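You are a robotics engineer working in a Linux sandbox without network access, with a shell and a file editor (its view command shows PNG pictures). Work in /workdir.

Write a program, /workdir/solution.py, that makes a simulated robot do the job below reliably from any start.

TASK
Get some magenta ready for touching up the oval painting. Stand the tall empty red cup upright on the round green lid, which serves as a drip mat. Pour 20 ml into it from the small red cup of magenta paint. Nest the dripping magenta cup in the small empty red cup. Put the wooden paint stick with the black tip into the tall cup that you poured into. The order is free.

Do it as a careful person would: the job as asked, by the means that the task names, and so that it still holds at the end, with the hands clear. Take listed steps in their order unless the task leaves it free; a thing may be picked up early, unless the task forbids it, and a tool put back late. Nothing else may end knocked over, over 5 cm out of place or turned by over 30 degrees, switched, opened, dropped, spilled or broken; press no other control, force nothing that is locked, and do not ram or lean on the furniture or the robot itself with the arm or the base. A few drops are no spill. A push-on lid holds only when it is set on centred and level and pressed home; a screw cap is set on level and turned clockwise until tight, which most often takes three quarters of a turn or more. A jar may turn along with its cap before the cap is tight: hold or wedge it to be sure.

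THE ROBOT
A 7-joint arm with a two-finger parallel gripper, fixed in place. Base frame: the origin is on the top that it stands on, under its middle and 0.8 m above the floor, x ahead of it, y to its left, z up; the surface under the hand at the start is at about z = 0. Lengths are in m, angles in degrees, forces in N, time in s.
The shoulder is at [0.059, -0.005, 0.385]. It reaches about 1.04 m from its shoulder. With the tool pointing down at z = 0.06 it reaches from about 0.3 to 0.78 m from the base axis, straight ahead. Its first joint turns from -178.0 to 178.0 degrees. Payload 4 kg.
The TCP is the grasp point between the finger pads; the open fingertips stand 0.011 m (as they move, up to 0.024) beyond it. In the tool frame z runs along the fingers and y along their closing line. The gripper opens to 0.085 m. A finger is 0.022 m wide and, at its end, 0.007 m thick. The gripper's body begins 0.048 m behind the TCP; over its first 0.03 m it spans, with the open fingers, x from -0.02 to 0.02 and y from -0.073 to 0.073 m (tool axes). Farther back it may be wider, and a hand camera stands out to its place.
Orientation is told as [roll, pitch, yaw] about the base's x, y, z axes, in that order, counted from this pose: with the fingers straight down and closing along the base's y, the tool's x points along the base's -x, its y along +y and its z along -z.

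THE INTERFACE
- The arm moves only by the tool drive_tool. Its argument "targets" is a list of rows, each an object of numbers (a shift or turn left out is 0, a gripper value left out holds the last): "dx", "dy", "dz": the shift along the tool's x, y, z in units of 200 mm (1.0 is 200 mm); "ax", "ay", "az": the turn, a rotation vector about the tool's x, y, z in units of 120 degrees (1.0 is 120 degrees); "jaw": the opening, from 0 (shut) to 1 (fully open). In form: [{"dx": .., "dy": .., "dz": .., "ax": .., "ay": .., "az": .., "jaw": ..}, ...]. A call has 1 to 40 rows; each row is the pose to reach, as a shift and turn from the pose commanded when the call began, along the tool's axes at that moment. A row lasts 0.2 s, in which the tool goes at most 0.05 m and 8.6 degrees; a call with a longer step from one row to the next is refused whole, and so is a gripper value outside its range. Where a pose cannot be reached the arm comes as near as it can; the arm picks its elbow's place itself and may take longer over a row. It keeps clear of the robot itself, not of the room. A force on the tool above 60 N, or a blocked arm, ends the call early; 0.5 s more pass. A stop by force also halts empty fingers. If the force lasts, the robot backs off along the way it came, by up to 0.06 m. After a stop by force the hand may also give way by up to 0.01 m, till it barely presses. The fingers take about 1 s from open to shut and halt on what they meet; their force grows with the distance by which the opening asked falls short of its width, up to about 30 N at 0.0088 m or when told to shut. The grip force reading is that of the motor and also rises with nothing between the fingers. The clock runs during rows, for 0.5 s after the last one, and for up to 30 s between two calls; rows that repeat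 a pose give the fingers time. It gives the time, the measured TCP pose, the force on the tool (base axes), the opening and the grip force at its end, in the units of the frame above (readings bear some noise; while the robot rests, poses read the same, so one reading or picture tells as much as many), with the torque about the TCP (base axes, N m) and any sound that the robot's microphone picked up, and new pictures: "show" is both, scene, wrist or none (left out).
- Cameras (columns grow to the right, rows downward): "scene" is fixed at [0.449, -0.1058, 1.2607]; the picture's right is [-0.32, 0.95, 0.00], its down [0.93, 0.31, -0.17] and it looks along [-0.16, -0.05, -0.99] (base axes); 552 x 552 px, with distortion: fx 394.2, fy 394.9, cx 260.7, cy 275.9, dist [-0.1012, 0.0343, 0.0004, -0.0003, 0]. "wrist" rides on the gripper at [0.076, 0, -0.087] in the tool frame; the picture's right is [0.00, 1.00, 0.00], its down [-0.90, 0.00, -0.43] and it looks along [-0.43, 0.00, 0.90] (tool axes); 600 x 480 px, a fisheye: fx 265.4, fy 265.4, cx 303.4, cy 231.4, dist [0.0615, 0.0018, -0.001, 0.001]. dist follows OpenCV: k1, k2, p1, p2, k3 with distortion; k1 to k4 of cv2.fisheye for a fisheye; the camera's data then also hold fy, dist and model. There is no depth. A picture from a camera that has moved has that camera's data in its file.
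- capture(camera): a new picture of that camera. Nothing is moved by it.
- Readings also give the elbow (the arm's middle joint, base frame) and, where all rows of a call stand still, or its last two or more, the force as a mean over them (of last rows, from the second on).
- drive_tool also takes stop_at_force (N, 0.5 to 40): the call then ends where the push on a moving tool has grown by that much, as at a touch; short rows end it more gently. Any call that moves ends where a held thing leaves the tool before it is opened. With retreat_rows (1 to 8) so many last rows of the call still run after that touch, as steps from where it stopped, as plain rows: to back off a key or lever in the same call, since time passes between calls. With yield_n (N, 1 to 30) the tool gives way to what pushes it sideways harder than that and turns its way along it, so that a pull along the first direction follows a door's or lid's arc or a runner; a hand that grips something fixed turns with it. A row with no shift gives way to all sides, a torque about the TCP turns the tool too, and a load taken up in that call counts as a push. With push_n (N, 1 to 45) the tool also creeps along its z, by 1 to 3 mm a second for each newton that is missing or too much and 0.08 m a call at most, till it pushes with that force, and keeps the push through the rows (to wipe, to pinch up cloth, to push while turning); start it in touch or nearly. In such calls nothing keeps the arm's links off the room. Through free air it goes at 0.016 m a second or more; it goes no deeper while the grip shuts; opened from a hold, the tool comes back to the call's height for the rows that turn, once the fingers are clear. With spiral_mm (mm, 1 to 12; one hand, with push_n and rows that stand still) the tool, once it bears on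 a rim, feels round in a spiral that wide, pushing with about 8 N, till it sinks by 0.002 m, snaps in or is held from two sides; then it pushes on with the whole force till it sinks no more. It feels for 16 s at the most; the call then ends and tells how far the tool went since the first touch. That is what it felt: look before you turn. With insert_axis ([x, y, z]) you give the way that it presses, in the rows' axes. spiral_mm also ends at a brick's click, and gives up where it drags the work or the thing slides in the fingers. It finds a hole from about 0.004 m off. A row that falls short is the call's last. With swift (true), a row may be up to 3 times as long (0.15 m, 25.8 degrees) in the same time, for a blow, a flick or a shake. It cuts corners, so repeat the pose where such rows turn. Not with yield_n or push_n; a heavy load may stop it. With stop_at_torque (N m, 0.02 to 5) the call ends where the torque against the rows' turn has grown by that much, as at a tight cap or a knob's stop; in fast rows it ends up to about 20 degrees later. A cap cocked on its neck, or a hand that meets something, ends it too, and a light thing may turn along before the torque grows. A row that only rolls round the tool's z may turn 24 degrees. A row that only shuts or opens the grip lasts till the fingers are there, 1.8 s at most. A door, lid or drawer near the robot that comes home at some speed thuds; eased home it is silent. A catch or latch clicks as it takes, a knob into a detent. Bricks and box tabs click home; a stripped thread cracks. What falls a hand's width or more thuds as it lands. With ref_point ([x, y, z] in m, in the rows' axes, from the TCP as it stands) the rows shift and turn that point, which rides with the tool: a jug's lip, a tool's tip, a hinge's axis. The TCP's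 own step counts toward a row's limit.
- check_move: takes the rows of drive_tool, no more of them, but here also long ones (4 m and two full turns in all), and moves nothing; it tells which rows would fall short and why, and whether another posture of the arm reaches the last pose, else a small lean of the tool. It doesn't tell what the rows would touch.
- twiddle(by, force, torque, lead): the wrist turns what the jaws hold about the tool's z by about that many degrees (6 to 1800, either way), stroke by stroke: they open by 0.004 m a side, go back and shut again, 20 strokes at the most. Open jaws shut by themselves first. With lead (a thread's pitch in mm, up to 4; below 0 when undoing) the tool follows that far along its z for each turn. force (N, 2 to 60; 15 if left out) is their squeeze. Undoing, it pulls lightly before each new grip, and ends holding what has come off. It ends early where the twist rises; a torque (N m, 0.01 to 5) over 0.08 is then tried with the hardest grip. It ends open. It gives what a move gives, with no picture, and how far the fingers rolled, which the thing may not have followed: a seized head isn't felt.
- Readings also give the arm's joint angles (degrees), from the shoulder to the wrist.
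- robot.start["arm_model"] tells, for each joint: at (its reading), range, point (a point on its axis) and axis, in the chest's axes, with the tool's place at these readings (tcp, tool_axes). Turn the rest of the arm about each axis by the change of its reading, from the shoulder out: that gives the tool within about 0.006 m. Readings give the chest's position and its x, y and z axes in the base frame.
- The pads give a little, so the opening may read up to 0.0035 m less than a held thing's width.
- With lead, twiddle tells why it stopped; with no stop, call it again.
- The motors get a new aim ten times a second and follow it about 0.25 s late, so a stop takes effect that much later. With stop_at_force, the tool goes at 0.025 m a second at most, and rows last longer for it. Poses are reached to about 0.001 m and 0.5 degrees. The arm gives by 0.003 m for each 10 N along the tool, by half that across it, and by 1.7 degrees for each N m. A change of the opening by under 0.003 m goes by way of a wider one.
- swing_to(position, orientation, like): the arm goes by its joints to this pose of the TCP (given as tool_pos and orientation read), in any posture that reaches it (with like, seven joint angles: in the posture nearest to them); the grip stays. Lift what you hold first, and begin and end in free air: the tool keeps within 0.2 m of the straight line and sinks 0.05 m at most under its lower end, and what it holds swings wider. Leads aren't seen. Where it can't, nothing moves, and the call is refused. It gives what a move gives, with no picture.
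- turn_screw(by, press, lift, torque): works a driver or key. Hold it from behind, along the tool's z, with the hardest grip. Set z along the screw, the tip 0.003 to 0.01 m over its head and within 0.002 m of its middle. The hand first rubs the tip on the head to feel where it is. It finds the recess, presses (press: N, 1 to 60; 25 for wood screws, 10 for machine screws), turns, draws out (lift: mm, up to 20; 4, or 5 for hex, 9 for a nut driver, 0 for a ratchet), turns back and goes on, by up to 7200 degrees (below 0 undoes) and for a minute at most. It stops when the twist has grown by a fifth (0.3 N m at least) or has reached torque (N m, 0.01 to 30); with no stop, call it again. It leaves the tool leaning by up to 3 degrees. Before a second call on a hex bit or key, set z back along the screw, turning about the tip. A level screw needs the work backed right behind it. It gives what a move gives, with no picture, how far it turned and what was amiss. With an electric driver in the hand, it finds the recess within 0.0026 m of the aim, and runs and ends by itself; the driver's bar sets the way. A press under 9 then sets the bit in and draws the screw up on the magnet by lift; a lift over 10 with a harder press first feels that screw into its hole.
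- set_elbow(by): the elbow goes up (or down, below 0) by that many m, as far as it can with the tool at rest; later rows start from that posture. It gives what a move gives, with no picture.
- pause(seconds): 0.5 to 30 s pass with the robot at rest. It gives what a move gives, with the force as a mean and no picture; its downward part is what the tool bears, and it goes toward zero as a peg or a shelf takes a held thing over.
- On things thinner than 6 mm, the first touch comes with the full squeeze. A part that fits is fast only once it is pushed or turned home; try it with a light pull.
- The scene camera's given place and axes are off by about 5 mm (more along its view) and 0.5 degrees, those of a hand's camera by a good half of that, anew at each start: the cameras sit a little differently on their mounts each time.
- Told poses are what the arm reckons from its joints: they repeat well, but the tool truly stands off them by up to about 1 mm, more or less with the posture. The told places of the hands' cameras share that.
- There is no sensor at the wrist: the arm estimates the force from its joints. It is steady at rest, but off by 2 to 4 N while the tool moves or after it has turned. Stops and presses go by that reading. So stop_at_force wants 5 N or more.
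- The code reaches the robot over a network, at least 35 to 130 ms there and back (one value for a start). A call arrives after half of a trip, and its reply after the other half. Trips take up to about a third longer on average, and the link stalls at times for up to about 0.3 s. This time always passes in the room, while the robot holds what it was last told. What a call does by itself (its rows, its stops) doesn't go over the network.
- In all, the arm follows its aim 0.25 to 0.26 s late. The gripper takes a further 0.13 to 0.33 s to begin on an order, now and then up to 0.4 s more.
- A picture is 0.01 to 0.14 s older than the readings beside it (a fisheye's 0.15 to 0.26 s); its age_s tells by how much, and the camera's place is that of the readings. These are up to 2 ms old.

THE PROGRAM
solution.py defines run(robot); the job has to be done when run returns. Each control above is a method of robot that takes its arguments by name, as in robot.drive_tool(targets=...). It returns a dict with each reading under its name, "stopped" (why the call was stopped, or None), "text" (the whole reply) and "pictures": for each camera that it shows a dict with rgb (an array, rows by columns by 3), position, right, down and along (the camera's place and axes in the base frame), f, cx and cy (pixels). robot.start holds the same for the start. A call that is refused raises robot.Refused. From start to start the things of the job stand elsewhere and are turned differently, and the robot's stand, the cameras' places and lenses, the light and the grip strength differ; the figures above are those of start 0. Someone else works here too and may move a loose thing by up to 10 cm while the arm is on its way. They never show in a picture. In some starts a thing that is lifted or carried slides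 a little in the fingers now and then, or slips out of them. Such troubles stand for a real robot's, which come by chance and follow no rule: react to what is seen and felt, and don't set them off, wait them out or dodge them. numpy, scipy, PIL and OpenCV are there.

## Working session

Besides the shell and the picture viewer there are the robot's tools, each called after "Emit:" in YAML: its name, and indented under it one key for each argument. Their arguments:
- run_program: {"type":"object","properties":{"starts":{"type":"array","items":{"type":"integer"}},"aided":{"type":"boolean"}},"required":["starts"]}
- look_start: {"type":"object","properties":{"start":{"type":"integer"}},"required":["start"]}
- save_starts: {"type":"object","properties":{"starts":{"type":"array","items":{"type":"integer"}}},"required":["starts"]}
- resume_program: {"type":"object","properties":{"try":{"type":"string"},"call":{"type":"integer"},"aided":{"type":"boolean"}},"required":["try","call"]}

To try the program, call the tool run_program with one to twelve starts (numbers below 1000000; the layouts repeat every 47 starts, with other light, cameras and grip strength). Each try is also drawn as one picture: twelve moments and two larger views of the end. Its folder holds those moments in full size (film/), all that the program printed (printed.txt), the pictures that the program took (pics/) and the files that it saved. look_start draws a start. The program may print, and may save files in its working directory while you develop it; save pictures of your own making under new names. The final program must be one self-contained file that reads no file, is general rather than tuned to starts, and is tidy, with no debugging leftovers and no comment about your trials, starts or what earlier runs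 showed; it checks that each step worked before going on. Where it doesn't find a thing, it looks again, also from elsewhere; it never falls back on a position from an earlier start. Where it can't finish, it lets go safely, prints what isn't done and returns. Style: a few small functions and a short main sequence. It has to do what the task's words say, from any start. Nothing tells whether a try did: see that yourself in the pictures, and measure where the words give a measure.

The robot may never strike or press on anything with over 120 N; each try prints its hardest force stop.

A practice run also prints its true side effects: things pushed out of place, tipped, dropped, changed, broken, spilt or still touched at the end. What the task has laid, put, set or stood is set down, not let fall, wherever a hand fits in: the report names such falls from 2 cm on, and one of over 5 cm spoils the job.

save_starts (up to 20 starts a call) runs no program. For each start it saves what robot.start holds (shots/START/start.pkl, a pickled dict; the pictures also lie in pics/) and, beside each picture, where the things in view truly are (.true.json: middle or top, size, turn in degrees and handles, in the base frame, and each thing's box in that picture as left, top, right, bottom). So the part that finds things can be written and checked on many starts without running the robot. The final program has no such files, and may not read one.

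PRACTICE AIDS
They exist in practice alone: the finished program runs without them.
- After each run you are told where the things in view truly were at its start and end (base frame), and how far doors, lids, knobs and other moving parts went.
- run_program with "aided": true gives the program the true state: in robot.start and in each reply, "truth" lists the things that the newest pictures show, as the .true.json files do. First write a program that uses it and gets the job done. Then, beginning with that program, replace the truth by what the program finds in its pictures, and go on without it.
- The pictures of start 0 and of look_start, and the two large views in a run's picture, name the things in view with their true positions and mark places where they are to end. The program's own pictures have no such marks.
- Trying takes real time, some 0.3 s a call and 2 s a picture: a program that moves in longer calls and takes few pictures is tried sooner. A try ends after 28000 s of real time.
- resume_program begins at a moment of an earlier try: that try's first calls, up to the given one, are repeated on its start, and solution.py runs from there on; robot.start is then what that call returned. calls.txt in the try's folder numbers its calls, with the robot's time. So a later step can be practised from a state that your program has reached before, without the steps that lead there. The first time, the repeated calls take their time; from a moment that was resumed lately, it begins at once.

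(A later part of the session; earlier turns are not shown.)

```bash
cd /workdir; wc -l src/*.py; cat src/a_geometry.py src/b_arm.py src/c_view.py
```

```text
  121 src/a_geometry.py
  117 src/b_arm.py
  138 src/c_view.py
  127 src/d_find.py
   83 src/e_map.py
  186 src/f_bench.py
  249 src/g_skills.py
  142 src/h_job.py
 1163 total
"""Stand the tall cup on the lid, pour 20 ml of magenta into it, nest the magenta cup, add the stick.

Poses are 4x4 matrices in the base frame, lengths are in metres and angles in degrees.
"""
from collections import namedtuple
from dataclasses import dataclass

import cv2
import numpy as np
from numpy.linalg import inv, norm
from scipy import ndimage, optimize, spatial
from scipy.spatial.transform import Rotation

SHOULDER = np.array([0.06, 0.0, 0.385])
UPPER_ARM, FOREARM, HAND_LENGTH = 0.4208, 0.3143, 0.31
MAX_GAP = 0.085


class Trouble(Exception):
    """A step did not go as planned; the message says how."""


class Lost(Trouble):
    """The thing is not in the fingers."""


class Stuck(Trouble):
    """The step cannot go on from the present grip, or with the thing lying as it does."""


# ---------------------------------------------------------------- poses

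def shift(x=0.0, y=0.0, z=0.0):
    x, y, z = np.broadcast_arrays(x, y, z)
    pose = np.tile(np.eye(4), x.shape + (1, 1))
    pose[..., :3, 3] = np.stack([x, y, z], -1)
    return pose


def twist(vector):
    """The turn by a rotation vector."""
    vector = np.asarray(vector, float)
    pose = shift(np.zeros(vector.shape[:-1]))
    turns = Rotation.from_rotvec(vector.reshape(-1, 3), degrees=True)
    pose[..., :3, :3] = turns.as_matrix().reshape(vector.shape + (3,))
    return pose


def yaw(angle):
    return twist(np.multiply.outer(angle, [0, 0, 1]))


def pitch(angle):
    """Tips the z axis toward the x axis."""
    return twist(np.multiply.outer(angle, [0, 1, 0]))


def lean(angle):
    """The hand pointing down with its camera toward +x, the fingers leaning that way by angle."""
    return pitch(-np.asarray(angle)) @ np.diag([1.0, -1, -1, 1])


def place(pose):
    return pose[..., :3, 3]


def turn_of(pose):
    vectors = Rotation.from_matrix(pose[..., :3, :3].reshape(-1, 3, 3)).as_rotvec(degrees=True)
    return vectors.reshape(pose.shape[:-2] + (3,))


def apply(pose, points):
    return points @ np.swapaxes(pose[..., :3, :3], -1, -2) + place(pose)[..., None, :]


def bearing(vector):
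    return np.degrees(np.arctan2(vector[..., 1], vector[..., 0]))


def wrap(angle):
    return (angle + 180) % 360 - 180


def heading(pose):
    """Where the camera's side of the hand faces."""
    return bearing(pose[..., :3, 1]) + 90


def ring(radius, z=0.0, count=36):
    angle = np.linspace(0, 2 * np.pi, count, endpoint=False)
    x, y, z = np.broadcast_arrays(np.multiply.outer(radius, np.cos(angle)),
                                  np.multiply.outer(radius, np.sin(angle)), np.asarray(z)[..., None])
    return np.stack([x, y, z], -1)


def blend(a, b, part):
    part = np.asarray(part)[..., None]
    pose = a @ twist(part * turn_of(inv(a) @ b))
    pose[..., :3, 3] = place(a) + part * (place(b) - place(a))
    return pose


def resample(path, parts):
    """The poses at these parts (0 to 1) of a path's length."""
    marks = np.r_[0, np.cumsum(row_counts(path))]
    index = np.interp(parts * marks[-1], marks, np.arange(len(path)))
    leg = np.minimum(index.astype(int), len(path) - 2)
    return blend(path[leg], path[leg + 1], index - leg)


def densify(path, rows=0.4):
    """The path's own poses and enough between them to test it for collisions."""
    path = np.asarray(path)
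    count = int(row_counts(path).sum() / rows) + 2
    return np.concatenate([path, resample(path, np.linspace(0, 1, count))])


def row_counts(path):
    """How many rows each leg of a path takes at full speed."""
    legs = inv(path[:-1]) @ path[1:]
    return np.maximum(norm(place(legs), axis=-1) / 0.048, norm(turn_of(legs), axis=-1) / 8.3) + 1e-6


# ---------------------------------------------------------------- the arm

def arm_posture(pose):
    """Wrist and elbow for this tool pose with the elbow up, and the wrist's bend."""
    wrist = place(pose) - HAND_LENGTH * pose[..., :3, 2]
    span = norm(wrist - SHOULDER, axis=-1, keepdims=True)
    along = (wrist - SHOULDER) / span
    up = [0, 0, 1] - along[..., 2:] * along
    part = (UPPER_ARM ** 2 - FOREARM ** 2 + span ** 2) / (2 * span)
    rise = np.sqrt(np.maximum(UPPER_ARM ** 2 - part ** 2, 0))
    elbow = SHOULDER + part * along + rise * up / norm(up, axis=-1, keepdims=True)
    cosine = np.sum((wrist - elbow) * pose[..., :3, 2], -1) / norm(wrist - elbow, axis=-1)
    return wrist, elbow, np.degrees(np.arccos(np.clip(cosine, -1, 1)))


def swivel(pose):
    """How far the camera is turned from facing away from the shoulder."""
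    return wrap(heading(pose) - bearing(arm_posture(pose)[0] - SHOULDER))


def within_reach(pose):
    """The pose, moved toward or away from the shoulder if the arm would be too folded or stretched."""
    out = yaw(bearing(place(pose) - SHOULDER))
    wrist = np.einsum("...ji,...j->...i", out[..., :3, :3], arm_posture(pose)[0] - SHOULDER)
    across = wrist[..., 1] ** 2 + wrist[..., 2] ** 2
    near, far = (np.sqrt(np.maximum(span ** 2 - across, 0.15 ** 2)) for span in (0.29, 0.715))
    return out @ shift(np.clip(wrist[..., 0], near, far) - wrist[..., 0]) @ inv(out) @ pose


def swing(start, goal, height):
    """A path round the shoulder from above the start to above the goal, nowhere lower than the height."""
    part = np.linspace(0, 1, 16)
    ends = np.array([start, goal])
    offsets = place(ends) - SHOULDER
    radius = np.interp(part, [0, 1], norm(offsets[:, :2], axis=1))
    angle = np.radians(np.interp(part, [0, 1], bearing(offsets)))
    facing = bearing(offsets) + wrap(heading(ends) - bearing(offsets))
    attitudes = yaw(-facing) @ shift(*-place(ends).T) @ ends
    z = np.maximum(np.interp(part, [0, 1], place(ends)[:, 2]), height)
    return within_reach(shift(SHOULDER[0] + radius * np.cos(angle), SHOULDER[1] + radius * np.sin(angle), z)
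                        @ yaw(np.interp(part, [0, 1], facing)) @ blend(*attitudes, part))


def arc(start, goal, height):
    over = swing(start, goal, height)
    climb = np.linspace(0, 1, 6)
    return np.concatenate([blend(start, over[0], climb[:-1]), over, blend(over[-1], goal, climb[1:])])


class Arm:
    """Drives the robot along paths of tool poses."""

    def __init__(self, robot):
        self.robot = robot
        self.note(robot.start)

    def note(self, reply):
        self.reply = reply
        self.gap = reply["finger_gap"]
        self.pose = shift(*reply["tool_pos"])
        turn = Rotation.from_euler("xyz", reply["orientation"], degrees=True)
        self.pose[:3, :3] = turn.as_matrix() @ np.diag([-1, 1, -1])

    def rows(self, path):
        steps = inv(self.pose) @ path
        values = np.c_[place(steps) / 0.2, turn_of(steps) / 120]
        return [dict(zip(("dx", "dy", "dz", "ax", "ay", "az"), row)) for row in values.tolist()]

    def can_follow(self, path):
        path = np.array([self.pose, *path])
        count = int(np.clip(row_counts(path).sum() / 1.5, 2, 40))
        try:
            reply = self.robot.check_move(targets=self.rows(resample(path, np.linspace(0, 1, count + 1)[1:])))
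        except self.robot.Refused:
            return False
        return "fall short" not in reply["text"]

    def follow(self, path, speed=1.0, **options):
        """Moves through the poses, easing in and out; says whether a force limit ended the move."""
        path = np.array([self.pose, *path])
        length = row_counts(path).sum()
        legs = int(np.ceil(length / min(28 * speed, 19)))
        count = int(np.ceil(length / legs / speed / 0.8)) + 1
        pace = np.minimum(np.minimum(np.arange(1, count + 1), np.arange(count, 0, -1)), count / 5)
        parts = np.r_[np.cumsum(pace) / pace.sum(), 1]
        for leg in range(legs):
            poses = resample(path, (leg + parts) / legs)
            self.note(self.robot.drive_tool(targets=self.rows(poses), **options))
            stopped = self.reply["stopped"]
            if stopped and "stop_at_force" in options and "as was asked" in stopped:
                return True
            if stopped and "left the tool" in stopped:
                raise Lost(stopped)
            error = inv(self.pose) @ poses[-1]
            if stopped or norm(place(error)) > 0.006 or norm(turn_of(error)) > 3:
                raise Trouble(stopped or "the arm fell short of its aim")
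        return False

    def set_gap(self, gap):
        self.note(self.robot.drive_tool(targets=[{"jaw": min(gap / MAX_GAP, 1.0)}]))
        self.pause(1.0)

    def pause(self, seconds):
        self.note(self.robot.pause(seconds=seconds))

    def unwind(self):
        """Brings the empty hand, camera outward, into the posture that leaves the joints most room."""
        here = bearing(place(self.pose) - SHOULDER)
        for angle in np.clip([here, here + 30, here - 30, 0], -80, 80).tolist():
            position = place(shift(*SHOULDER[:2]) @ yaw(angle) @ shift(0.46, 0, 0.37))
            try:
                return self.note(self.robot.swing_to(position=position.tolist(), orientation=[0, 0, wrap(angle + 180)],
                                                     like=[angle, 22, 0, 85, 0, 73, 0]))
            except self.robot.Refused:
                continue


# ---------------------------------------------------------------- pictures

TABLE, WOOD, RED, MAGENTA, GREEN, PALE, BLACK, SEEN = (1 << bit for bit in range(8))
PAPER_RGB = np.array([168, 138, 101], np.float32)
ZOOM = 2


def hand_shape(gap):
    """Spheres (x, y, z, radius) in the tool frame that cover the hand at this opening."""
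    tip = np.interp(gap, [0, 0.03, 0.06, MAX_GAP], [0.024, 0.0235, 0.019, 0.011])
    side = gap / 2
    half = [(x, side + 0.004, tip - back, 0.005) for x in (-0.006, 0.006) for back in (0.005, 0.013, 0.021)]
    half += [(0, side + 0.006, tip - 0.033, 0.012), (0, side + 0.014, tip - 0.052, 0.018),
             (0, side / 2 + 0.034, -0.068, 0.02), (0, side / 2 + 0.012, -0.066, 0.023),
             (0, 0.03, -0.085, 0.028), (0.06, 0.026, -0.151, 0.024)]
    middle = [(0, 0, -0.075, 0.027), (-0.042, 0, -0.1, 0.022), (0.08, 0, -0.1, 0.021), (0.05, 0, -0.115, 0.02)]
    middle += [(0, 0, z, 0.04) for z in (-0.115, -0.15, -0.19, -0.23)] + [(0, 0, -0.275, 0.05), (0, 0, -0.31, 0.055)]
    return np.array(half + [(x, -y, z, radius) for x, y, z, radius in half] + middle)


def balanced(rgb, paper):
    """The picture with its colours scaled so that the table paper is PAPER_RGB, and the paper's own colour."""
    rgb = cv2.GaussianBlur(rgb.astype(np.float32), (0, 0), 0.7)
    hue, saturation, value = cv2.split(cv2.cvtColor(rgb, cv2.COLOR_RGB2HSV))
    brown = (hue > 15) & (hue < 50) & (saturation > 0.25) & (saturation < 0.65) & (value > 70)
    if brown.mean() > 0.03:
        paper = np.median(rgb[brown], axis=0)
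    return rgb * (PAPER_RGB / paper), paper


def colour_classes(rgb):
    hue, saturation, value = cv2.split(cv2.cvtColor(rgb, cv2.COLOR_RGB2HSV))

    def tinted(middle, spread, weakest, strongest, darkest):
        return ((np.abs(wrap(hue - middle)) < spread) & (saturation > weakest)
                & (saturation <= strongest) & (value > darkest))

    table = tinted(34, 13, 0.26, 0.62, 40).astype(np.uint8)
    classes = {TABLE: cv2.erode(table, np.ones((5, 5), np.uint8)),
               WOOD: tinted(34, 14, 0.15, 0.32, 130),
               RED: tinted(6, 13, 0.58, 1, 25),
               MAGENTA: tinted(330, 21, 0.2, 1, 45),
               GREEN: tinted(145, 30, 0.22, 1, 30),
               PALE: (saturation <= 0.2) & (value > 42),
               BLACK: (value < 80) & (saturation < 0.35)}
    return sum(mask.astype(np.uint8) * np.uint8(bit) for bit, mask in classes.items())


class View:
    """A picture of the wrist camera, its pixels sorted into colour classes."""

    def __init__(self, picture, hand, gap, paper, mount):
        self.lens = {key: picture[key] for key in ("f", "fy", "cx", "cy", "dist")}
        self.pose = shift(*picture["position"])
        self.pose[:3, :3] = np.transpose([picture[axis] for axis in ("right", "down", "along")])
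        self.pose = self.pose @ mount
        self.rgb, self.paper = balanced(picture["rgb"], paper)
        self.classes = colour_classes(cv2.resize(self.rgb, None, fx=ZOOM, fy=ZOOM))
        seen = np.zeros_like(self.classes)
        scale = ZOOM * picture["f"]
        cv2.circle(seen, (int(ZOOM * picture["cx"]), int(ZOOM * picture["cy"])), int(1.15 * scale), SEEN, -1)
        spheres = hand_shape(gap)
        spheres = spheres[(spheres[:, 2] > -0.09)]
        centres = apply(hand, spheres[:, :3])
        sizes = 1.15 * scale * np.arcsin(spheres[:, 3] / norm(centres - place(self.pose), axis=1))
        for centre, size in zip(ZOOM * self.pixels(centres), sizes):
            cv2.circle(seen, tuple(centre.astype(int).tolist()), int(size), 0, -1)
        seen[[0, -1]] = seen[:, [0, -1]] = 0
        self.classes = np.where(seen > 0, self.classes | seen, 0).astype(np.uint8)

    def pixels(self, points):
        x, y, z = np.moveaxis((points - place(self.pose)) @ self.pose[:3, :3], -1, 0)
        off_axis = np.hypot(x, y) + 1e-9
        angle = np.arctan2(off_axis, z)
        bent = np.polyval([*self.lens["dist"][3::-1], 1], np.minimum(angle, 1.5) ** 2) * angle / off_axis
        return np.stack([self.lens["f"] * x * bent + self.lens["cx"], self.lens["fy"] * y * bent + self.lens["cy"]], -1)

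    def hide(self, points):
        """Leaves out the part of the picture that a body with these points covers."""
        hull = cv2.convexHull((ZOOM * self.pixels(points)).astype(np.int32))
        cv2.fillConvexPoly(self.classes, hull, 0)
        cv2.polylines(self.classes, [hull], True, 0, 6 * ZOOM)

    def classes_at(self, points):
        index = np.clip((self.pixels(points) + 0.5) * ZOOM, 0, np.array(self.classes.shape[::-1]) - 1).astype(int)
        return self.classes[index[..., 1], index[..., 0]]

    def colours_at(self, points):
        """The colours at a two-dimensional array of points."""
        return cv2.remap(self.rgb, self.pixels(points).astype(np.float32), None, cv2.INTER_LINEAR)


def table_grid(step, z=0.0):
    """Points all over the part of the room that the arm can reach."""
    x, y = np.meshgrid(np.arange(-0.3, 1.2, step), np.arange(-1.0, 1.0, step), indexing="ij")
    return np.stack([x, y, np.full_like(x, z)], -1)


def paper_marks(views):
    """Pairs of views, each with the places where both of them put the same marks on the table paper."""
    grid = table_grid(0.002)
    maps = []
    for view in views:
        grey = view.colours_at(grid).mean(axis=-1)
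        detail = cv2.GaussianBlur(grey, (0, 0), 0.8) - cv2.GaussianBlur(grey, (0, 0), 5)
        paper = cv2.blur((view.classes_at(grid) & TABLE > 0).astype(np.float32), (15, 15)) > 0.85
        maps.append((view, np.clip(128 + 4 * detail, 0, 255).astype(np.uint8), paper))
    for index, (first, image, paper) in enumerate(maps):
        for second, other, other_paper in maps[:index]:
            corners = cv2.goodFeaturesToTrack(image, 40, 0.05, 12, mask=(paper & other_paper).astype(np.uint8))
            if corners is None:
                continue
            there, found, misfit = cv2.calcOpticalFlowPyrLK(image, other, corners, None, winSize=(15, 15), maxLevel=1)
            good = (found[:, 0] > 0) & (misfit[:, 0] < 12) & (norm(there - corners, axis=-1)[:, 0] < 8)
            yield [(view, grid[0, 0] + 0.002 * spots[good, 0] @ [[0, 1, 0], [1, 0, 0]])
                   for view, spots in ((first, corners), (second, there))]


def mount_error(views):
    """How the camera truly sits against its told pose, found by making the views agree on the table."""
    pairs = [[(view.pose, apply(inv(view.pose), marks)) for view, marks in pair] for pair in paper_marks(views)]

    def correction(values):
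        return shift(*0.003 * values[:3]) @ twist(0.3 * values[3:])

    def on_table(camera, sights):
        rays = sights @ camera[:3, :3].T
        return place(camera)[:2] - rays[:, :2] * place(camera)[2] / rays[:, 2:]

    def misfits(values):
        fix = correction(values)
        gaps = [on_table(a @ fix, a_sights) - on_table(b @ fix, b_sights) for (a, a_sights), (b, b_sights) in pairs]
        return np.concatenate([values / 2, *(gap.ravel() / 0.001 for gap in gaps)])

    rough = optimize.least_squares(misfits, np.zeros(6), loss="soft_l1").x
    return correction(optimize.least_squares(misfits, rough, loss="cauchy").x)
```

```bash
cd /workdir; cat src/d_find.py src/e_map.py
```

```text
# ---------------------------------------------------------------- finding things

Patch = namedtuple("Patch", "points classes wanted enough")

PAINTING_AXES = np.array([0.1935, 0.125])
STICK_TIP, STICK_END = 0.012, -0.138
EDGE_STEPS = (0.001, 0.002, 0.0035)


@dataclass(eq=False)
class Thing:
    """A thing's frame is at its foot; the stick's lies in the black tip, with x pointing out of that end."""
    name: str
    radius: float
    height: float
    body: np.ndarray
    signs: list  # what shows it whichever way it is turned
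    outline: list
    flank: tuple = ()  # what shows only from the side
    angles: range = range(1)
    open_gap: float = 0.0
    hold_gap: float = 0.0
    sag: float = 0.0  # how far it may sink in the fingers when it is lifted


def edge_patches(outline, classes, inside=True):
    """The classes are seen on one side of outline(margin) and not on the other."""
    return [Patch(np.concatenate([outline(side * step) for step in EDGE_STEPS]), classes, (side < 0) == inside, 1)
            for side in (-1, 1)]


def red_cup(name, radius, foot, height, inside, **grasp):
    body = ring(np.r_[foot / 2, np.linspace(foot, radius, 5)], np.r_[0, np.linspace(0, height, 5)], 16).reshape(-1, 3)
    signs = [Patch(ring(0.4 * radius, height, 7), inside, True, 0.8)]
    glare = 0.0017 if inside == PALE else 0.0003  # a white rim looks this much wider than it is
    outline = edge_patches(lambda margin: ring(radius + glare + margin, height), inside | PALE)
    flank = (Patch(ring(0.8 * foot, 0.2 * height, 5), RED, True, 0.1),)
    return Thing(name, radius, height, body, signs, outline, flank, **grasp)


def stick_outline(margin):
    half = 0.009 + margin
    sides = [(x, y, 0.002) for x in np.linspace(STICK_END + 0.012, 0, 14) for y in (-half, half)]
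    ends = [(x, y, 0.002) for x in (STICK_END - margin, STICK_TIP + margin) for y in (-0.002, 0, 0.002)]
    return np.array(sides + ends)


def painting_outline(margin, z=0.064, count=60):
    return ring(1.0, z, count) * [*(PAINTING_AXES + margin), 1]


TALL = red_cup("tall cup", 0.036, 0.024, 0.085, PALE, open_gap=0.082, hold_gap=0.0645, sag=0.018)
SPARE = red_cup("small empty cup", 0.024, 0.016, 0.048, PALE, open_gap=0.064, hold_gap=0.0415)
PAINT = red_cup("magenta cup", 0.024, 0.016, 0.048, MAGENTA, open_gap=0.064, hold_gap=0.0405)
LID = Thing("green lid", 0.0445, 0.01, ring(np.linspace(0.01, 0.0445, 4), 0.01, 24).reshape(-1, 3),
            signs=[Patch(ring(radius, 0.01, 5), GREEN, True, 0.9) for radius in (0.015, 0.033)],
            outline=edge_patches(lambda margin: ring(0.0445 + 1.5 * margin, 0.01), GREEN))
STICK = Thing("paint stick", 0.009, 0.002, stick_outline(0),
              signs=[Patch(ring(0.003, 0.002, 4), BLACK, True, 0.5),
                     Patch(ring(0.022, 0.002, 8), TABLE | WOOD, True, 0.6)],
              outline=[Patch(place(shift(np.linspace(STICK_END + 0.01, -0.04, 7), 0, 0.002)), WOOD, True, 0.9),
                       *edge_patches(stick_outline, WOOD | BLACK | PALE)],
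              angles=range(0, 360, 5), open_gap=0.032, hold_gap=0.0147)
PAINTING = Thing("painting", 0.125, 0.066,
                 np.concatenate([painting_outline(0, 0.06, 240)]
                                + [painting_outline(-inset, 0.066, 240) for inset in np.arange(0, 0.125, 0.006)]),
                 signs=[Patch(ring(radius, 0.066, 8), TABLE | WOOD | PALE, False, 0.7) for radius in (0.05, 0.1)],
                 outline=edge_patches(lambda margin: painting_outline(2.5 * margin), TABLE | WOOD, inside=False),
                 angles=range(0, 180, 10))


def over_painting(points, painting, margin=0.0):
    local = (points[..., :2] - place(painting)[:2]) @ painting[:2, :2]
    return norm(local / (PAINTING_AXES + margin), axis=-1) < 1


def agreement(views, patches, poses, painting=None, floor=0.0):
    """How well (0 to 1) the views, the steep ones most, bear out a thing at each pose."""
    scores = np.ones(len(poses))
    for patch in patches:
        alive = np.flatnonzero(scores > floor)
        points = apply(poses[alive], patch.points)
        seen_share, right_share = np.full(len(alive), 0.01), 0
        for view in views:
            camera = place(view.pose)
            classes = view.classes_at(points)
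            seen = classes & SEEN > 0
            if painting is not None:
                part = (camera[2] - PAINTING.height) / (camera[2] - points[..., 2:])
                seen &= (part[..., 0] > 1) | ~over_painting(camera + part * (points - camera), painting, 0.003)
            sight = camera - place(poses)[alive]
            weight = (sight[:, 2] / norm(sight, axis=1)) ** 4
            seen_share += weight * seen.mean(axis=1)
            right_share += weight * (seen & ((classes & patch.classes > 0) == patch.wanted)).mean(axis=1)
        scores[alive] *= np.minimum(right_share / seen_share / patch.enough, 1)
    return scores


def refine(views, patches, pose, spread, painting=None):
    """The pose near this one that fits best, and its score; spread is the doubt in its shift and turn."""
    random = np.random.default_rng(0)
    middle, scatter = np.zeros(6), np.diag(np.square(spread))
    for _ in range(8):
        trials = random.multivariate_normal(middle, scatter, 15 * np.count_nonzero(spread) ** 2)
        scores = agreement(views, patches, pose @ shift(*trials.T[:3]) @ twist(trials[:, 3:]), painting)
        best = trials[np.argsort(scores)[-len(trials) // 7:]]
        middle, scatter = best.mean(axis=0), 0.15 * scatter + np.cov(best.T)
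    pose = pose @ shift(*middle[:3]) @ twist(middle[3:])
    return pose, agreement(views, patches, pose[None], painting)[0]


def search(views, thing, spots, painting=None, more_signs=()):
    """The best pose for a thing at about one of the spots, and its score."""
    signs = [*more_signs, *thing.signs]
    poses = shift(*spots.T)
    poses = poses[agreement(views, signs, poses, painting, floor=0.4) > 0.4]
    poses = (poses[:, None] @ yaw(list(thing.angles))).reshape(-1, 4, 4)
    scores = agreement(views, signs + thing.outline, poses, painting, floor=0.15)
    spread = [0.004, 0.004, 0, 0, 0, 3 * (len(thing.angles) > 1)]
    fits = [(None, 0.0)]
    while len(fits) < 4 and len(poses) and scores.max() > 0.4 * fits[-1][1]:
        best = poses[scores.argmax()]
        fits.append(refine(views, signs + thing.outline, best, spread, painting))
        scores[norm(place(poses) - place(best), axis=1) < 0.04] = 0
    return max(fits, key=lambda fit: fit[1])


# ---------------------------------------------------------------- free space

class Clutter:
    """Whatever stands on the table, as the cells that no view has seen the table paper through."""

    CELL = 0.01

    def __init__(self, views):
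        self.cells = table_grid(self.CELL)[:, :, None] + np.outer(np.arange(0.005, 0.27, self.CELL), [0, 0, 1])
        self.solid = np.ones(self.cells.shape[:3], bool)
        paper = sum(view.classes_at(self.cells[:, :, 0]) & TABLE for view in views) >= 2
        parts, _ = ndimage.label(ndimage.binary_opening(paper))
        main = parts == np.bincount(parts[parts > 0]).argmax()
        self.table = cv2.fillConvexPoly(np.zeros(main.shape, np.uint8), cv2.convexHull(np.argwhere(main.T)), 1) > 0
        self.solid &= ndimage.binary_dilation(self.table, iterations=5)[..., None]
        for view in views:
            self.carve(view)

    def carve(self, view):
        self.solid[self.solid] = view.classes_at(self.cells[self.solid]) & TABLE == 0

    def on_table(self, points):
        index = np.round((points[..., :2] - self.cells[0, 0, 0, :2]) / self.CELL).astype(int)
        return ndimage.binary_dilation(self.table, iterations=3)[tuple(np.clip(index, 0, np.array(self.table.shape) - 1).T)]

    def erase(self, is_known):
        self.solid[self.solid] = ~is_known(self.cells[self.solid])

    def surface(self):
        """The outer cells of what rises from the table, with all that may jut out from the tall pieces."""
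        rising = np.logical_and.accumulate(self.solid, axis=2) & ndimage.binary_erosion(self.table, iterations=2)[..., None]
        rising = ndimage.binary_opening(rising, np.ones((2, 2, 1)))
        near_tall = ndimage.distance_transform_edt(~rising[..., 12]) <= 6
        kept = ndimage.binary_dilation(rising, iterations=2, mask=self.solid) | (self.solid & near_tall[..., None])
        return self.cells[kept & ~ndimage.binary_erosion(kept)]


def over_stand(points):
    return (np.abs(points[..., :2] - [0.015, 0.044]) < [0.125, 0.194]).all(axis=-1)


def stand_points():
    """The robot's plate, the camera's pole and the arm's column."""
    plate = np.mgrid[-0.09:0.12:22j, -0.13:0.218:36j, 0.02:0.1:5j].reshape(3, -1).T
    pole = ring(0.03, np.arange(0.1, 1.0, 0.015), 12) + [-0.052, 0.17, 0]
    column = ring(0.05, np.arange(0.1, 0.44, 0.015), 16) + SHOULDER * [1, 1, 0]
    return np.concatenate([plate, pole.reshape(-1, 3), column.reshape(-1, 3)])


class Room:
    """Tells how much room the hand, the forearm and a held thing have along a path."""

    def __init__(self, points):
        self.tree = spatial.cKDTree(points)

    def around(self, points, ample):
        return self.tree.query(points, distance_upper_bound=ample)[0].clip(max=ample)

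    def hand_gaps(self, path, gap, ample):
        """The least distance to an obstacle, up to ample, for each part of the hand and the forearm."""
        poses = densify(path)
        spheres = hand_shape(gap)
        centres = apply(poses, spheres[:, :3])
        table = np.where(spheres[:, 3] > 0.012, centres[..., 2], 1)
        wrist, elbow, _ = arm_posture(poses)
        forearm = self.around(np.linspace(wrist, elbow, 6, axis=1)[:, 1:], ample + 0.055) - 0.055
        hand = np.minimum(self.around(centres, ample + 0.055), table) - spheres[:, 3]
        return np.c_[hand, forearm].min(axis=0).clip(max=ample)

    def load_gap(self, path, load, ample):
        """The same for a held thing, given as points in the tool frame."""
        return self.around(apply(densify(path), load), ample).min()


def strain(path):
    """0 where the joints have ample room all along the path, 1 where one of them comes to its end."""
    poses = densify(path)
    wrist, _, bend = arm_posture(poses)
    span = norm(wrist - SHOULDER, axis=-1)
    return max(np.max([(span - 0.68) / 0.049, (0.31 - span) / 0.055, (bend - 90) / 23,
                       (np.abs(swivel(poses)) - 60) / 105]), 0)
```

```bash
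cd /workdir; cat src/f_bench.py src/g_skills.py
```

```text
# ---------------------------------------------------------------- looking and planning

# The way to the work and the way out are tool poses; grip is the tool's pose in the frame of the thing handled.
Move = namedtuple("Move", "anchor grip way_in way_out")
HEADINGS = np.arange(0, 360, 10)
FOUND = 0.45
WORK_ROOM, TRAVEL_ROOM = 0.03, 0.045


def from_shoulder(angle, radius, z, side=0.0):
    return shift(*SHOULDER[:2]) @ yaw(angle) @ shift(radius, side, z)


def middle(thing, pose):
    return place(pose @ shift((STICK_TIP + STICK_END) / 2 if thing is STICK else 0))


def load_of(thing, grip):
    """The held thing as points in the tool frame."""
    return apply(inv(grip), np.unique(np.r_[thing.body, thing.body - [0, 0, thing.sag]], axis=0))


class Bench:
    """What the robot knows of the table, of the thing in its hand and of how far the job has come."""

    def __init__(self, arm):
        self.arm = arm
        self.paper, self.mount = PAPER_RGB, np.eye(4)
        self.clutter = None
        self.poses = {}
        self.held = self.grip = self.way_back = None
        self.poured = self.pouring_angle = 0.0
        self.stick_is_in = False

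    def shoot(self):
        return self.arm.robot.capture(camera="wrist")["pictures"]["wrist"], self.arm.pose, self.arm.gap

    def develop(self, shot):
        view = View(*shot, self.paper, self.mount)
        self.paper = view.paper
        if self.clutter:
            self.clutter.carve(view)
        return view

    def look(self):
        return self.develop(self.shoot())

    def visit(self, poses, count):
        """Pictures from the first poses that the arm can reach, keeping above all clutter."""
        shots = []
        for pose in poses:
            path = arc(self.arm.pose, within_reach(pose), 0.3)
            if len(shots) < count and self.arm.can_follow(path):
                self.arm.follow(path)
                shots.append(self.shoot())
        return shots

    def sweep(self, offset=0):
        """Pictures of the whole table."""
        angles = np.array([-80, -40, 0, 40, 80]) + offset
        near = from_shoulder(angles, 0.32, 0.36) @ yaw([-30, 50, -50, 50, -10]) @ lean(0)
        far = from_shoulder(angles[::-1], 0.5, 0.36) @ lean(30)
        return self.visit([*near, *far], 10)

    def inspect(self, target, count):
        """Views of a place on the table from above, the hand being empty."""
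        offset = target - SHOULDER
        radius = norm(offset[:2])
        attitude = lean(np.interp(radius, [0.35, 0.7, 0.9], [5, 25, 45]))
        stations = [(-0.13, 0.12), (-0.13, -0.12), (-0.06, 0), (0.03, -0.1), (0.03, 0.1), (0.1, 0)]
        poses = [from_shoulder(bearing(offset), radius + out, 0.29, side) @ attitude for out, side in stations]
        return [self.develop(shot) for shot in self.visit(poses, count)]

    def survey(self):
        """Calibrates the camera, maps the clutter and finds the painting and the things of the job."""
        shots = self.sweep()
        self.mount = mount_error([self.develop(shot) for shot in shots])
        views = [self.develop(shot) for shot in shots]
        self.clutter = Clutter(views)
        for thing in (PAINTING, TALL, PAINT, SPARE, LID, STICK):
            self.search_table(thing, views)

    def search(self, thing, views, spots, least_score, more_signs=()):
        """Notes where the thing is, if it shows at one of the spots; says whether it does."""
        painting = None if thing is PAINTING else self.poses.get(PAINTING)
        if thing is SPARE and TALL in self.poses:
            spots = spots[norm((spots - place(self.poses[TALL]))[:, :2], axis=1) > TALL.radius + 0.01]
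        pose, score = search(views, thing, spots, painting, more_signs)
        if score > least_score:
            self.poses[thing] = pose
        return score > least_score

    def search_table(self, thing, views):
        spots = table_grid(0.025 if thing is PAINTING else 0.008).reshape(-1, 3)
        return self.search(thing, views, spots[self.clutter.on_table(spots)], 0.7 * FOUND, thing.flank)

    def search_near(self, thing, views):
        """Looks for the thing as far from its last place as someone may have moved it."""
        spots = np.mgrid[-0.15:0.15:0.006, -0.15:0.15:0.006, 0:1].reshape(3, -1).T
        return self.search(thing, views, place(self.poses[thing]) + spots[norm(spots, axis=1) < 0.15], FOUND)

    def locate(self, thing, count=2):
        """Finds the thing afresh: near its last place, else anywhere on the table."""
        for offset in (15, -15, None):
            if thing in self.poses and self.search_near(thing, self.inspect(middle(thing, self.poses[thing]), count)):
                return self.poses[thing]
            if offset:
                self.search_table(thing, [self.develop(shot) for shot in self.sweep(offset)])
        raise Trouble(f"the {thing.name} is not to be seen")

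    def confirm(self, thing, views):
        """Refines the thing's pose from close views; says whether it is still where it was."""
        spread = [0.003, 0.003, 0, 0, 0, 1.5 * (thing is STICK)]
        pose, score = refine(views, thing.outline, self.poses[thing], spread, self.poses.get(PAINTING))
        still = score > FOUND and norm(place(pose) - place(self.poses[thing])) < 0.012
        if still:
            self.poses[thing] = pose
        return still

    def stands_on(self, thing, base, tolerance):
        if thing is self.held or thing not in self.poses or base not in self.poses:
            return False
        return norm((place(self.poses[thing]) - place(self.poses[base]))[:2]) < tolerance

    def room(self, *ignored):
        """All obstacles but the held thing and the ignored ones."""
        clutter = self.clutter
        clutter.erase(over_stand)
        points = [stand_points()]
        for thing, pose in self.poses.items():
            if thing is self.held:
                continue
            body = apply(pose, thing.body)
            footprint = spatial.cKDTree(body[:, :2])
            clutter.erase(lambda cells: footprint.query(cells[:, :2], distance_upper_bound=0.014)[0] < 1)
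            if thing not in ignored and thing is not LID:
                points.append(body)
        return Room(np.concatenate(points + [clutter.surface()]))

    def travel(self, room, goal, then=()):
        """Goes to the goal by the lowest clear way, if the arm can do that and then go on; says whether it can."""
        arm = self.arm
        for height in np.arange(0.1, 0.42, 0.04):
            over = swing(arm.pose, goal, height)
            gap = room.hand_gaps(over, arm.gap, TRAVEL_ROOM).min()
            if self.held:
                gap = min(gap, room.load_gap(over, load_of(self.held, self.grip), TRAVEL_ROOM))
            if gap > TRAVEL_ROOM - 0.001:
                break
        way = arc(arm.pose, goal, height)
        if not arm.can_follow([*way, *then]):
            return False
        arm.follow(way, 0.55 if self.held else 1.0)
        return True

    def approach(self, ranking):
        """Brings the hand to the start of the best move that the arm can make, and returns that move."""
        room = self.room()
        for _, move in ranking[:25]:
            if self.travel(room, move.way_in[0], [*move.way_in[1:], *move.way_out]):
                return move
        raise Stuck("the hand has no clear way there")


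def cost(room, thing, move, taking=False):
    """Near 0 for a move with ample room, infinite for one that cannot be made."""
    path = np.array([*move.way_in, *move.way_out])
    effort = strain(path)
    if effort > 1:
        return np.inf
    overhead = within_reach(shift(z=0.12) @ path[0])
    gaps = room.hand_gaps([overhead, *path], thing.open_gap, WORK_ROOM)
    if move.grip is not None:
        carried = [move.way_in[-1], *move.way_out] if taking else move.way_in
        gaps = np.r_[gaps, room.load_gap(carried, apply(inv(move.grip), thing.body), WORK_ROOM)]
    if gaps.min() < -0.006:
        return np.inf
    crowding = (1 - gaps / WORK_ROOM) ** 2
    return crowding.max() + 3 * crowding.mean() + 1500 * max(0.003 - gaps.min(), 0) + 0.6 * effort ** 3


def ranked(room, thing, moves, taking=False):
    costs = [cost(room, thing, move, taking) for move in moves]
    return [(costs[index], moves[index]) for index in np.argsort(costs) if np.isfinite(costs[index])]


# ---------------------------------------------------------------- moves

# A held thing goes along path, in the target's frame; from aside metres away the camera sees the target beside it.
Job = namedtuple("Job", "thing target path aside spins")
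NESTED_HEIGHT = 0.026
CUP_FLOOR = 0.0015
TARGET_ML = 20.0


def upright(pose):
    return shift(*place(pose))


def backed(pose, distance=0.07):
    return pose @ shift(z=-distance)


def way_from_painting(bench, thing, wanted):
    """The shortest shift that takes a round thing's middle the wanted distance from the painting's edge."""
    if PAINTING not in bench.poses or thing is STICK:
        return np.zeros(3)
    spot, painting = place(bench.poses[thing]), bench.poses[PAINTING]
    offsets = (spot - apply(painting, painting_outline(0, 0, 720))) * [1, 1, 0]
    nearest = offsets[norm(offsets, axis=1).argmin()]
    side = -1 if over_painting(spot, painting) else 1
    return side * nearest / norm(nearest) * max(wanted - side * norm(nearest), 0)


def fingertip(tilt):
    """The leaning hand with the lowest corner of its nearly shut fingertips at the origin."""
    return lean(tilt) @ shift(0.011 * np.sign(tilt), 0, -0.0235)


def cradle_grips():
    """The thin tall cup is not squeezed: the pads close round its narrow part, and it hangs between their edges."""
    return [(shift(-0.0035, 0, 0.051) @ lean(tilt) @ shift(-0.011, 0, -0.005), abs(tilt - 42) / 200)
            for tilt in (35, 42, 50, 57)]


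def rim_grips(tilts):
    return [(shift(z=PAINT.height + 0.001) @ lean(tilt), abs(tilt - 20) / 100) for tilt in tilts]


def stick_grips():
    return [(shift(-0.11) @ yaw(turn) @ fingertip(tilt), abs(tilt * (1 - turn / 90) - 35) / 100 + turn / 200)
            for turn in (0, 180) for tilt in (-45, -30, -15, 15, 30, 45)]


def taking_moves(bench, thing, grip):
    aside = way_from_painting(bench, thing, thing.radius + 0.012)
    lifts = [shift(z=0.004), shift(*aside[:2], 0.004), shift(*aside[:2], 0.075)]
    moves = []
    for anchor in [np.eye(4)] if thing is STICK else yaw(HEADINGS):
        grasp = bench.poses[thing] @ anchor @ grip
        moves.append(Move(anchor, grip, [backed(grasp), grasp], [lift @ grasp for lift in lifts]))
    return moves


def setting_path(height):
    return shift(z=height + np.array([0.075, 0.035, 0]))


def pouring_path(last):
    """The magenta cup tipping up to this angle with its lip low over the tall cup."""
    angles = np.linspace(0, last, 9)
    rise = np.minimum(PAINT.height * np.cos(np.radians(angles)), 0.022 / np.tan(np.radians(angles + 9)))
    return shift(-0.01, 0, TALL.height + 0.008 + rise) @ pitch(angles) @ shift(-PAINT.radius, 0, -PAINT.height)


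def dipping_path():
    """The stick going in steeply and then leaning toward the rim."""
    stages = [(0.004, TALL.height + 0.04, 12), (0.008, 0.015, 12), (0.012, CUP_FLOOR + 0.004, 24)]
    return np.array([shift(x, 0, z) @ pitch(90 - slant) @ shift(-STICK_TIP) for x, z, slant in stages])


STAND = Job(TALL, LID, setting_path(LID.height), 0.14, [0])
POUR = Job(PAINT, TALL, pouring_path(66), 0.06, [0, 180])
NEST = Job(PAINT, SPARE, setting_path(NESTED_HEIGHT), 0.07, [0])
DIP = Job(STICK, TALL, dipping_path(), 0.09, [0])


def job_ranking(bench, room, job, grip):
    moves = []
    for spun in yaw(job.spins) @ grip:
        for anchor in yaw(HEADINGS):
            work = bench.poses[job.target] @ anchor @ job.path @ spun
            moves.append(Move(anchor, spun, work, [work[0] if job is POUR else backed(work[-1])]))
    return ranked(room, job.thing, moves)


def with_lookouts(bench, job, move):
    """The move, begun from each of the places where the held thing does not hide the target."""
    start = move.way_in[0]
    facing = yaw(heading(start))
    attitude = facing @ lean(25) if job is DIP else shift(*-place(start)) @ start
    over = shift(*place(bench.poses[job.target])[:2], place(start)[2]) @ facing
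    spots = place(over @ yaw([[180], [115], [245]]) @ shift([job.aside, 1.3 * job.aside], 0, [0.01, 0.08]))
    return [move._replace(way_in=[shift(*spot) @ attitude, *move.way_in]) for spot in spots.reshape(-1, 3)]


# ---------------------------------------------------------------- skills

def reach_in(arm, way_in, to_touch):
    """Goes to the last pose, gently at the end; with to_touch, on until the fingertips meet what lies there."""
    goal = way_in[-1]
    arm.follow([way_in[0], backed(goal, 0.04)], 0.5)
    if arm.follow([shift(z=0.005 * to_touch) @ goal], 0.12, stop_at_force=10):
        raise Trouble("the hand met something on its way in")
    if to_touch and not arm.follow([shift(z=-0.005) @ goal], 0.025, stop_at_force=5):
        raise Trouble("the fingertips found nothing to touch")


def go_for(bench, thing, ranking):
    """Approaches the thing, looks at it once more and returns the move, fitted to where it is."""
    planned = bench.poses[thing]
    move = bench.approach(ranking)
    if not bench.confirm(thing, [bench.look()]):
        raise Trouble(f"the {thing.name} is no longer where it was")
    change = bench.poses[thing] @ inv(planned)
    return move._replace(way_in=change @ np.array(move.way_in), way_out=change @ np.array(move.way_out))


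def grasp(bench, thing, grips, jobs):
    """Takes hold of the thing with the grip that best suits both the taking and the jobs; returns the way out."""
    room = bench.room(thing)
    rooms = [bench.room(thing, job.target) for job in jobs]
    ranking = []
    for grip, dislike in grips:
        options = ranked(room, thing, taking_moves(bench, thing, grip), taking=True)
        for job, job_room in zip(jobs, rooms) if options else []:
            dislike += min((price for price, _ in job_ranking(bench, job_room, job, grip)), default=np.inf)
        ranking += [(price + dislike, move) for price, move in options if np.isfinite(dislike)]
    bench.arm.set_gap(thing.open_gap)
    move = go_for(bench, thing, sorted(ranking, key=lambda option: option[0]))
    reach_in(bench.arm, move.way_in, to_touch=thing is STICK)
    bench.arm.set_gap(thing.hold_gap)
    bench.held, bench.way_back = thing, move.way_out[::-1]
    bench.grip = inv(bench.poses[thing] @ move.anchor) @ bench.arm.pose
    feel_hold(bench)
    return move.way_out


def take(bench, thing, grips, jobs):
    bench.arm.follow(grasp(bench, thing, grips, jobs), 0.25)
    check_hold(bench, bench.look())


def feel_hold(bench):
    """A squeezed thing keeps the fingers a little wider than they were told."""
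    thing = bench.held
    if not thing.sag and not 0.001 < bench.arm.gap - thing.hold_gap < 0.009:
        raise Lost(f"the fingers do not hold the {thing.name}")


def check_hold(bench, view):
    """Sees that the thing is in the fingers and notes it if it has slid; says whether the grip is unchanged."""
    feel_hold(bench)
    thing, grip = bench.held, bench.grip
    pivot = shift(*place(grip))
    patches = [patch._replace(points=apply(inv(pivot), patch.points)) for patch in thing.outline]
    expected = bench.arm.pose @ inv(grip) @ shift(z=-thing.sag / 2) @ pivot
    swivels = thing is STICK
    _, before = refine([view], patches, expected, [0.001, 0.001, 0.001, 0, 0, 0.5 * swivels])
    pose, score = refine([view], patches, expected, [0.005, 0.001, 0.005 * (not swivels), 0, 8 * swivels, 2 * swivels])
    bench.debug = (before, score, inv(expected) @ pose)
    if thing.sag and score < FOUND:
        raise Lost(f"the {thing.name} is not in the fingers")
    if not thing.sag and score > max(before + 0.15, FOUND):
        bench.grip = pivot @ inv(pose) @ bench.arm.pose
    view.hide(apply(bench.arm.pose, load_of(thing, bench.grip)))
    return bench.grip is grip


def release(bench, pose):
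    """Lets go of the held thing, which then stands at the pose, and backs away."""
    thing = bench.held
    bench.arm.set_gap(thing.open_gap)
    bench.poses[thing], bench.held = pose, None
    bench.arm.follow([backed(bench.arm.pose)], 0.3)


def put_back(bench):
    """Sets the held thing down where it was taken from."""
    above, low, _ = bench.way_back
    if not bench.travel(bench.room(), above, [low]):
        raise Trouble(f"the {bench.held.name} cannot be put back")
    bench.arm.follow([shift(z=-0.004) @ low], 0.1, stop_at_force=5)
    release(bench, bench.poses[bench.held])


def bring(bench, job):
    """Carries the held thing to where the job's target is in view; returns the target's frame and that view."""
    for _ in range(4):
        room = bench.room(job.target)
        best = job_ranking(bench, room, job, bench.grip)[:12]
        move = bench.approach(ranked(room, job.thing, [way for _, move in best for way in with_lookouts(bench, job, move)]))
        bench.grip = move.grip
        view = bench.look()
        steady = check_hold(bench, view)
        if not bench.confirm(job.target, [view]):
            if not bench.search_near(job.target, [view]):
                break
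        elif steady:
            return bench.poses[job.target] @ move.anchor, view
    raise Stuck(f"the {job.target.name} is not to be seen")


def slide(bench, thing, spot, travel):
    """Presses the fingertips on a spot of a flat thing (in its frame) and draws it over the table."""
    arm = bench.arm
    touches = (upright(bench.poses[thing] @ shift(*spot, thing.height)) @ yaw(HEADINGS)[:, None]
               @ np.array([fingertip(tilt) for tilt in (-15, 15, 30, 45)])).reshape(-1, 4, 4)
    moves = [Move(None, None, [backed(touch), touch], shift(*travel) @ [touch, backed(touch)]) for touch in touches]
    arm.set_gap(0.0)
    reach_in(arm, go_for(bench, thing, ranked(bench.room(thing), thing, moves)).way_in, to_touch=True)
    pressed = shift(z=-0.0012) @ arm.pose
    arm.follow([pressed, shift(*travel) @ pressed], 0.08)
    arm.follow([backed(arm.pose)], 0.3)
    arm.set_gap(MAX_GAP)
    bench.poses[thing] = shift(*travel) @ bench.poses[thing]


def tip(bench, frame, angle):
    """Tips the magenta cup over the tall one until no more runs out, and lets it drip off there."""
    arm = bench.arm
    path = frame @ pouring_path(angle) @ bench.grip
    arm.follow(path[:5], 0.4)
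    arm.follow(path[5:], 0.2)
    arm.pause(8)
    arm.follow(path[:2:-1], 0.4)
    arm.pause(2)
    arm.follow(path[2::-1], 0.4)


def paint_volume(view, cup):
    """Millilitres in the tall cup at this pose, from the height at which its wall meets the paint."""
    heights = np.arange(-0.01, 0.04, 0.0002)
    radii = 0.0237 + 0.13 * heights
    colours = view.colours_at(apply(cup, ring(radii, heights, 72).reshape(-1, 3)).reshape(len(heights), 72, 3))
    tint = 1 - colours[..., 1] / (colours[..., 0] + 1)
    if np.median(tint[0]) < 0.5:
        return 0.0
    green = colours[..., 1]
    half = (np.median(green[:10]) + np.median(green[-20:], axis=0)) / 2
    level = np.median(heights[np.argmax(green > half, axis=0)])
    wet = (heights > CUP_FLOOR) & (heights <= level)
    return 1e6 * np.sum(np.pi * radii[wet] ** 2 * 0.0002)
```

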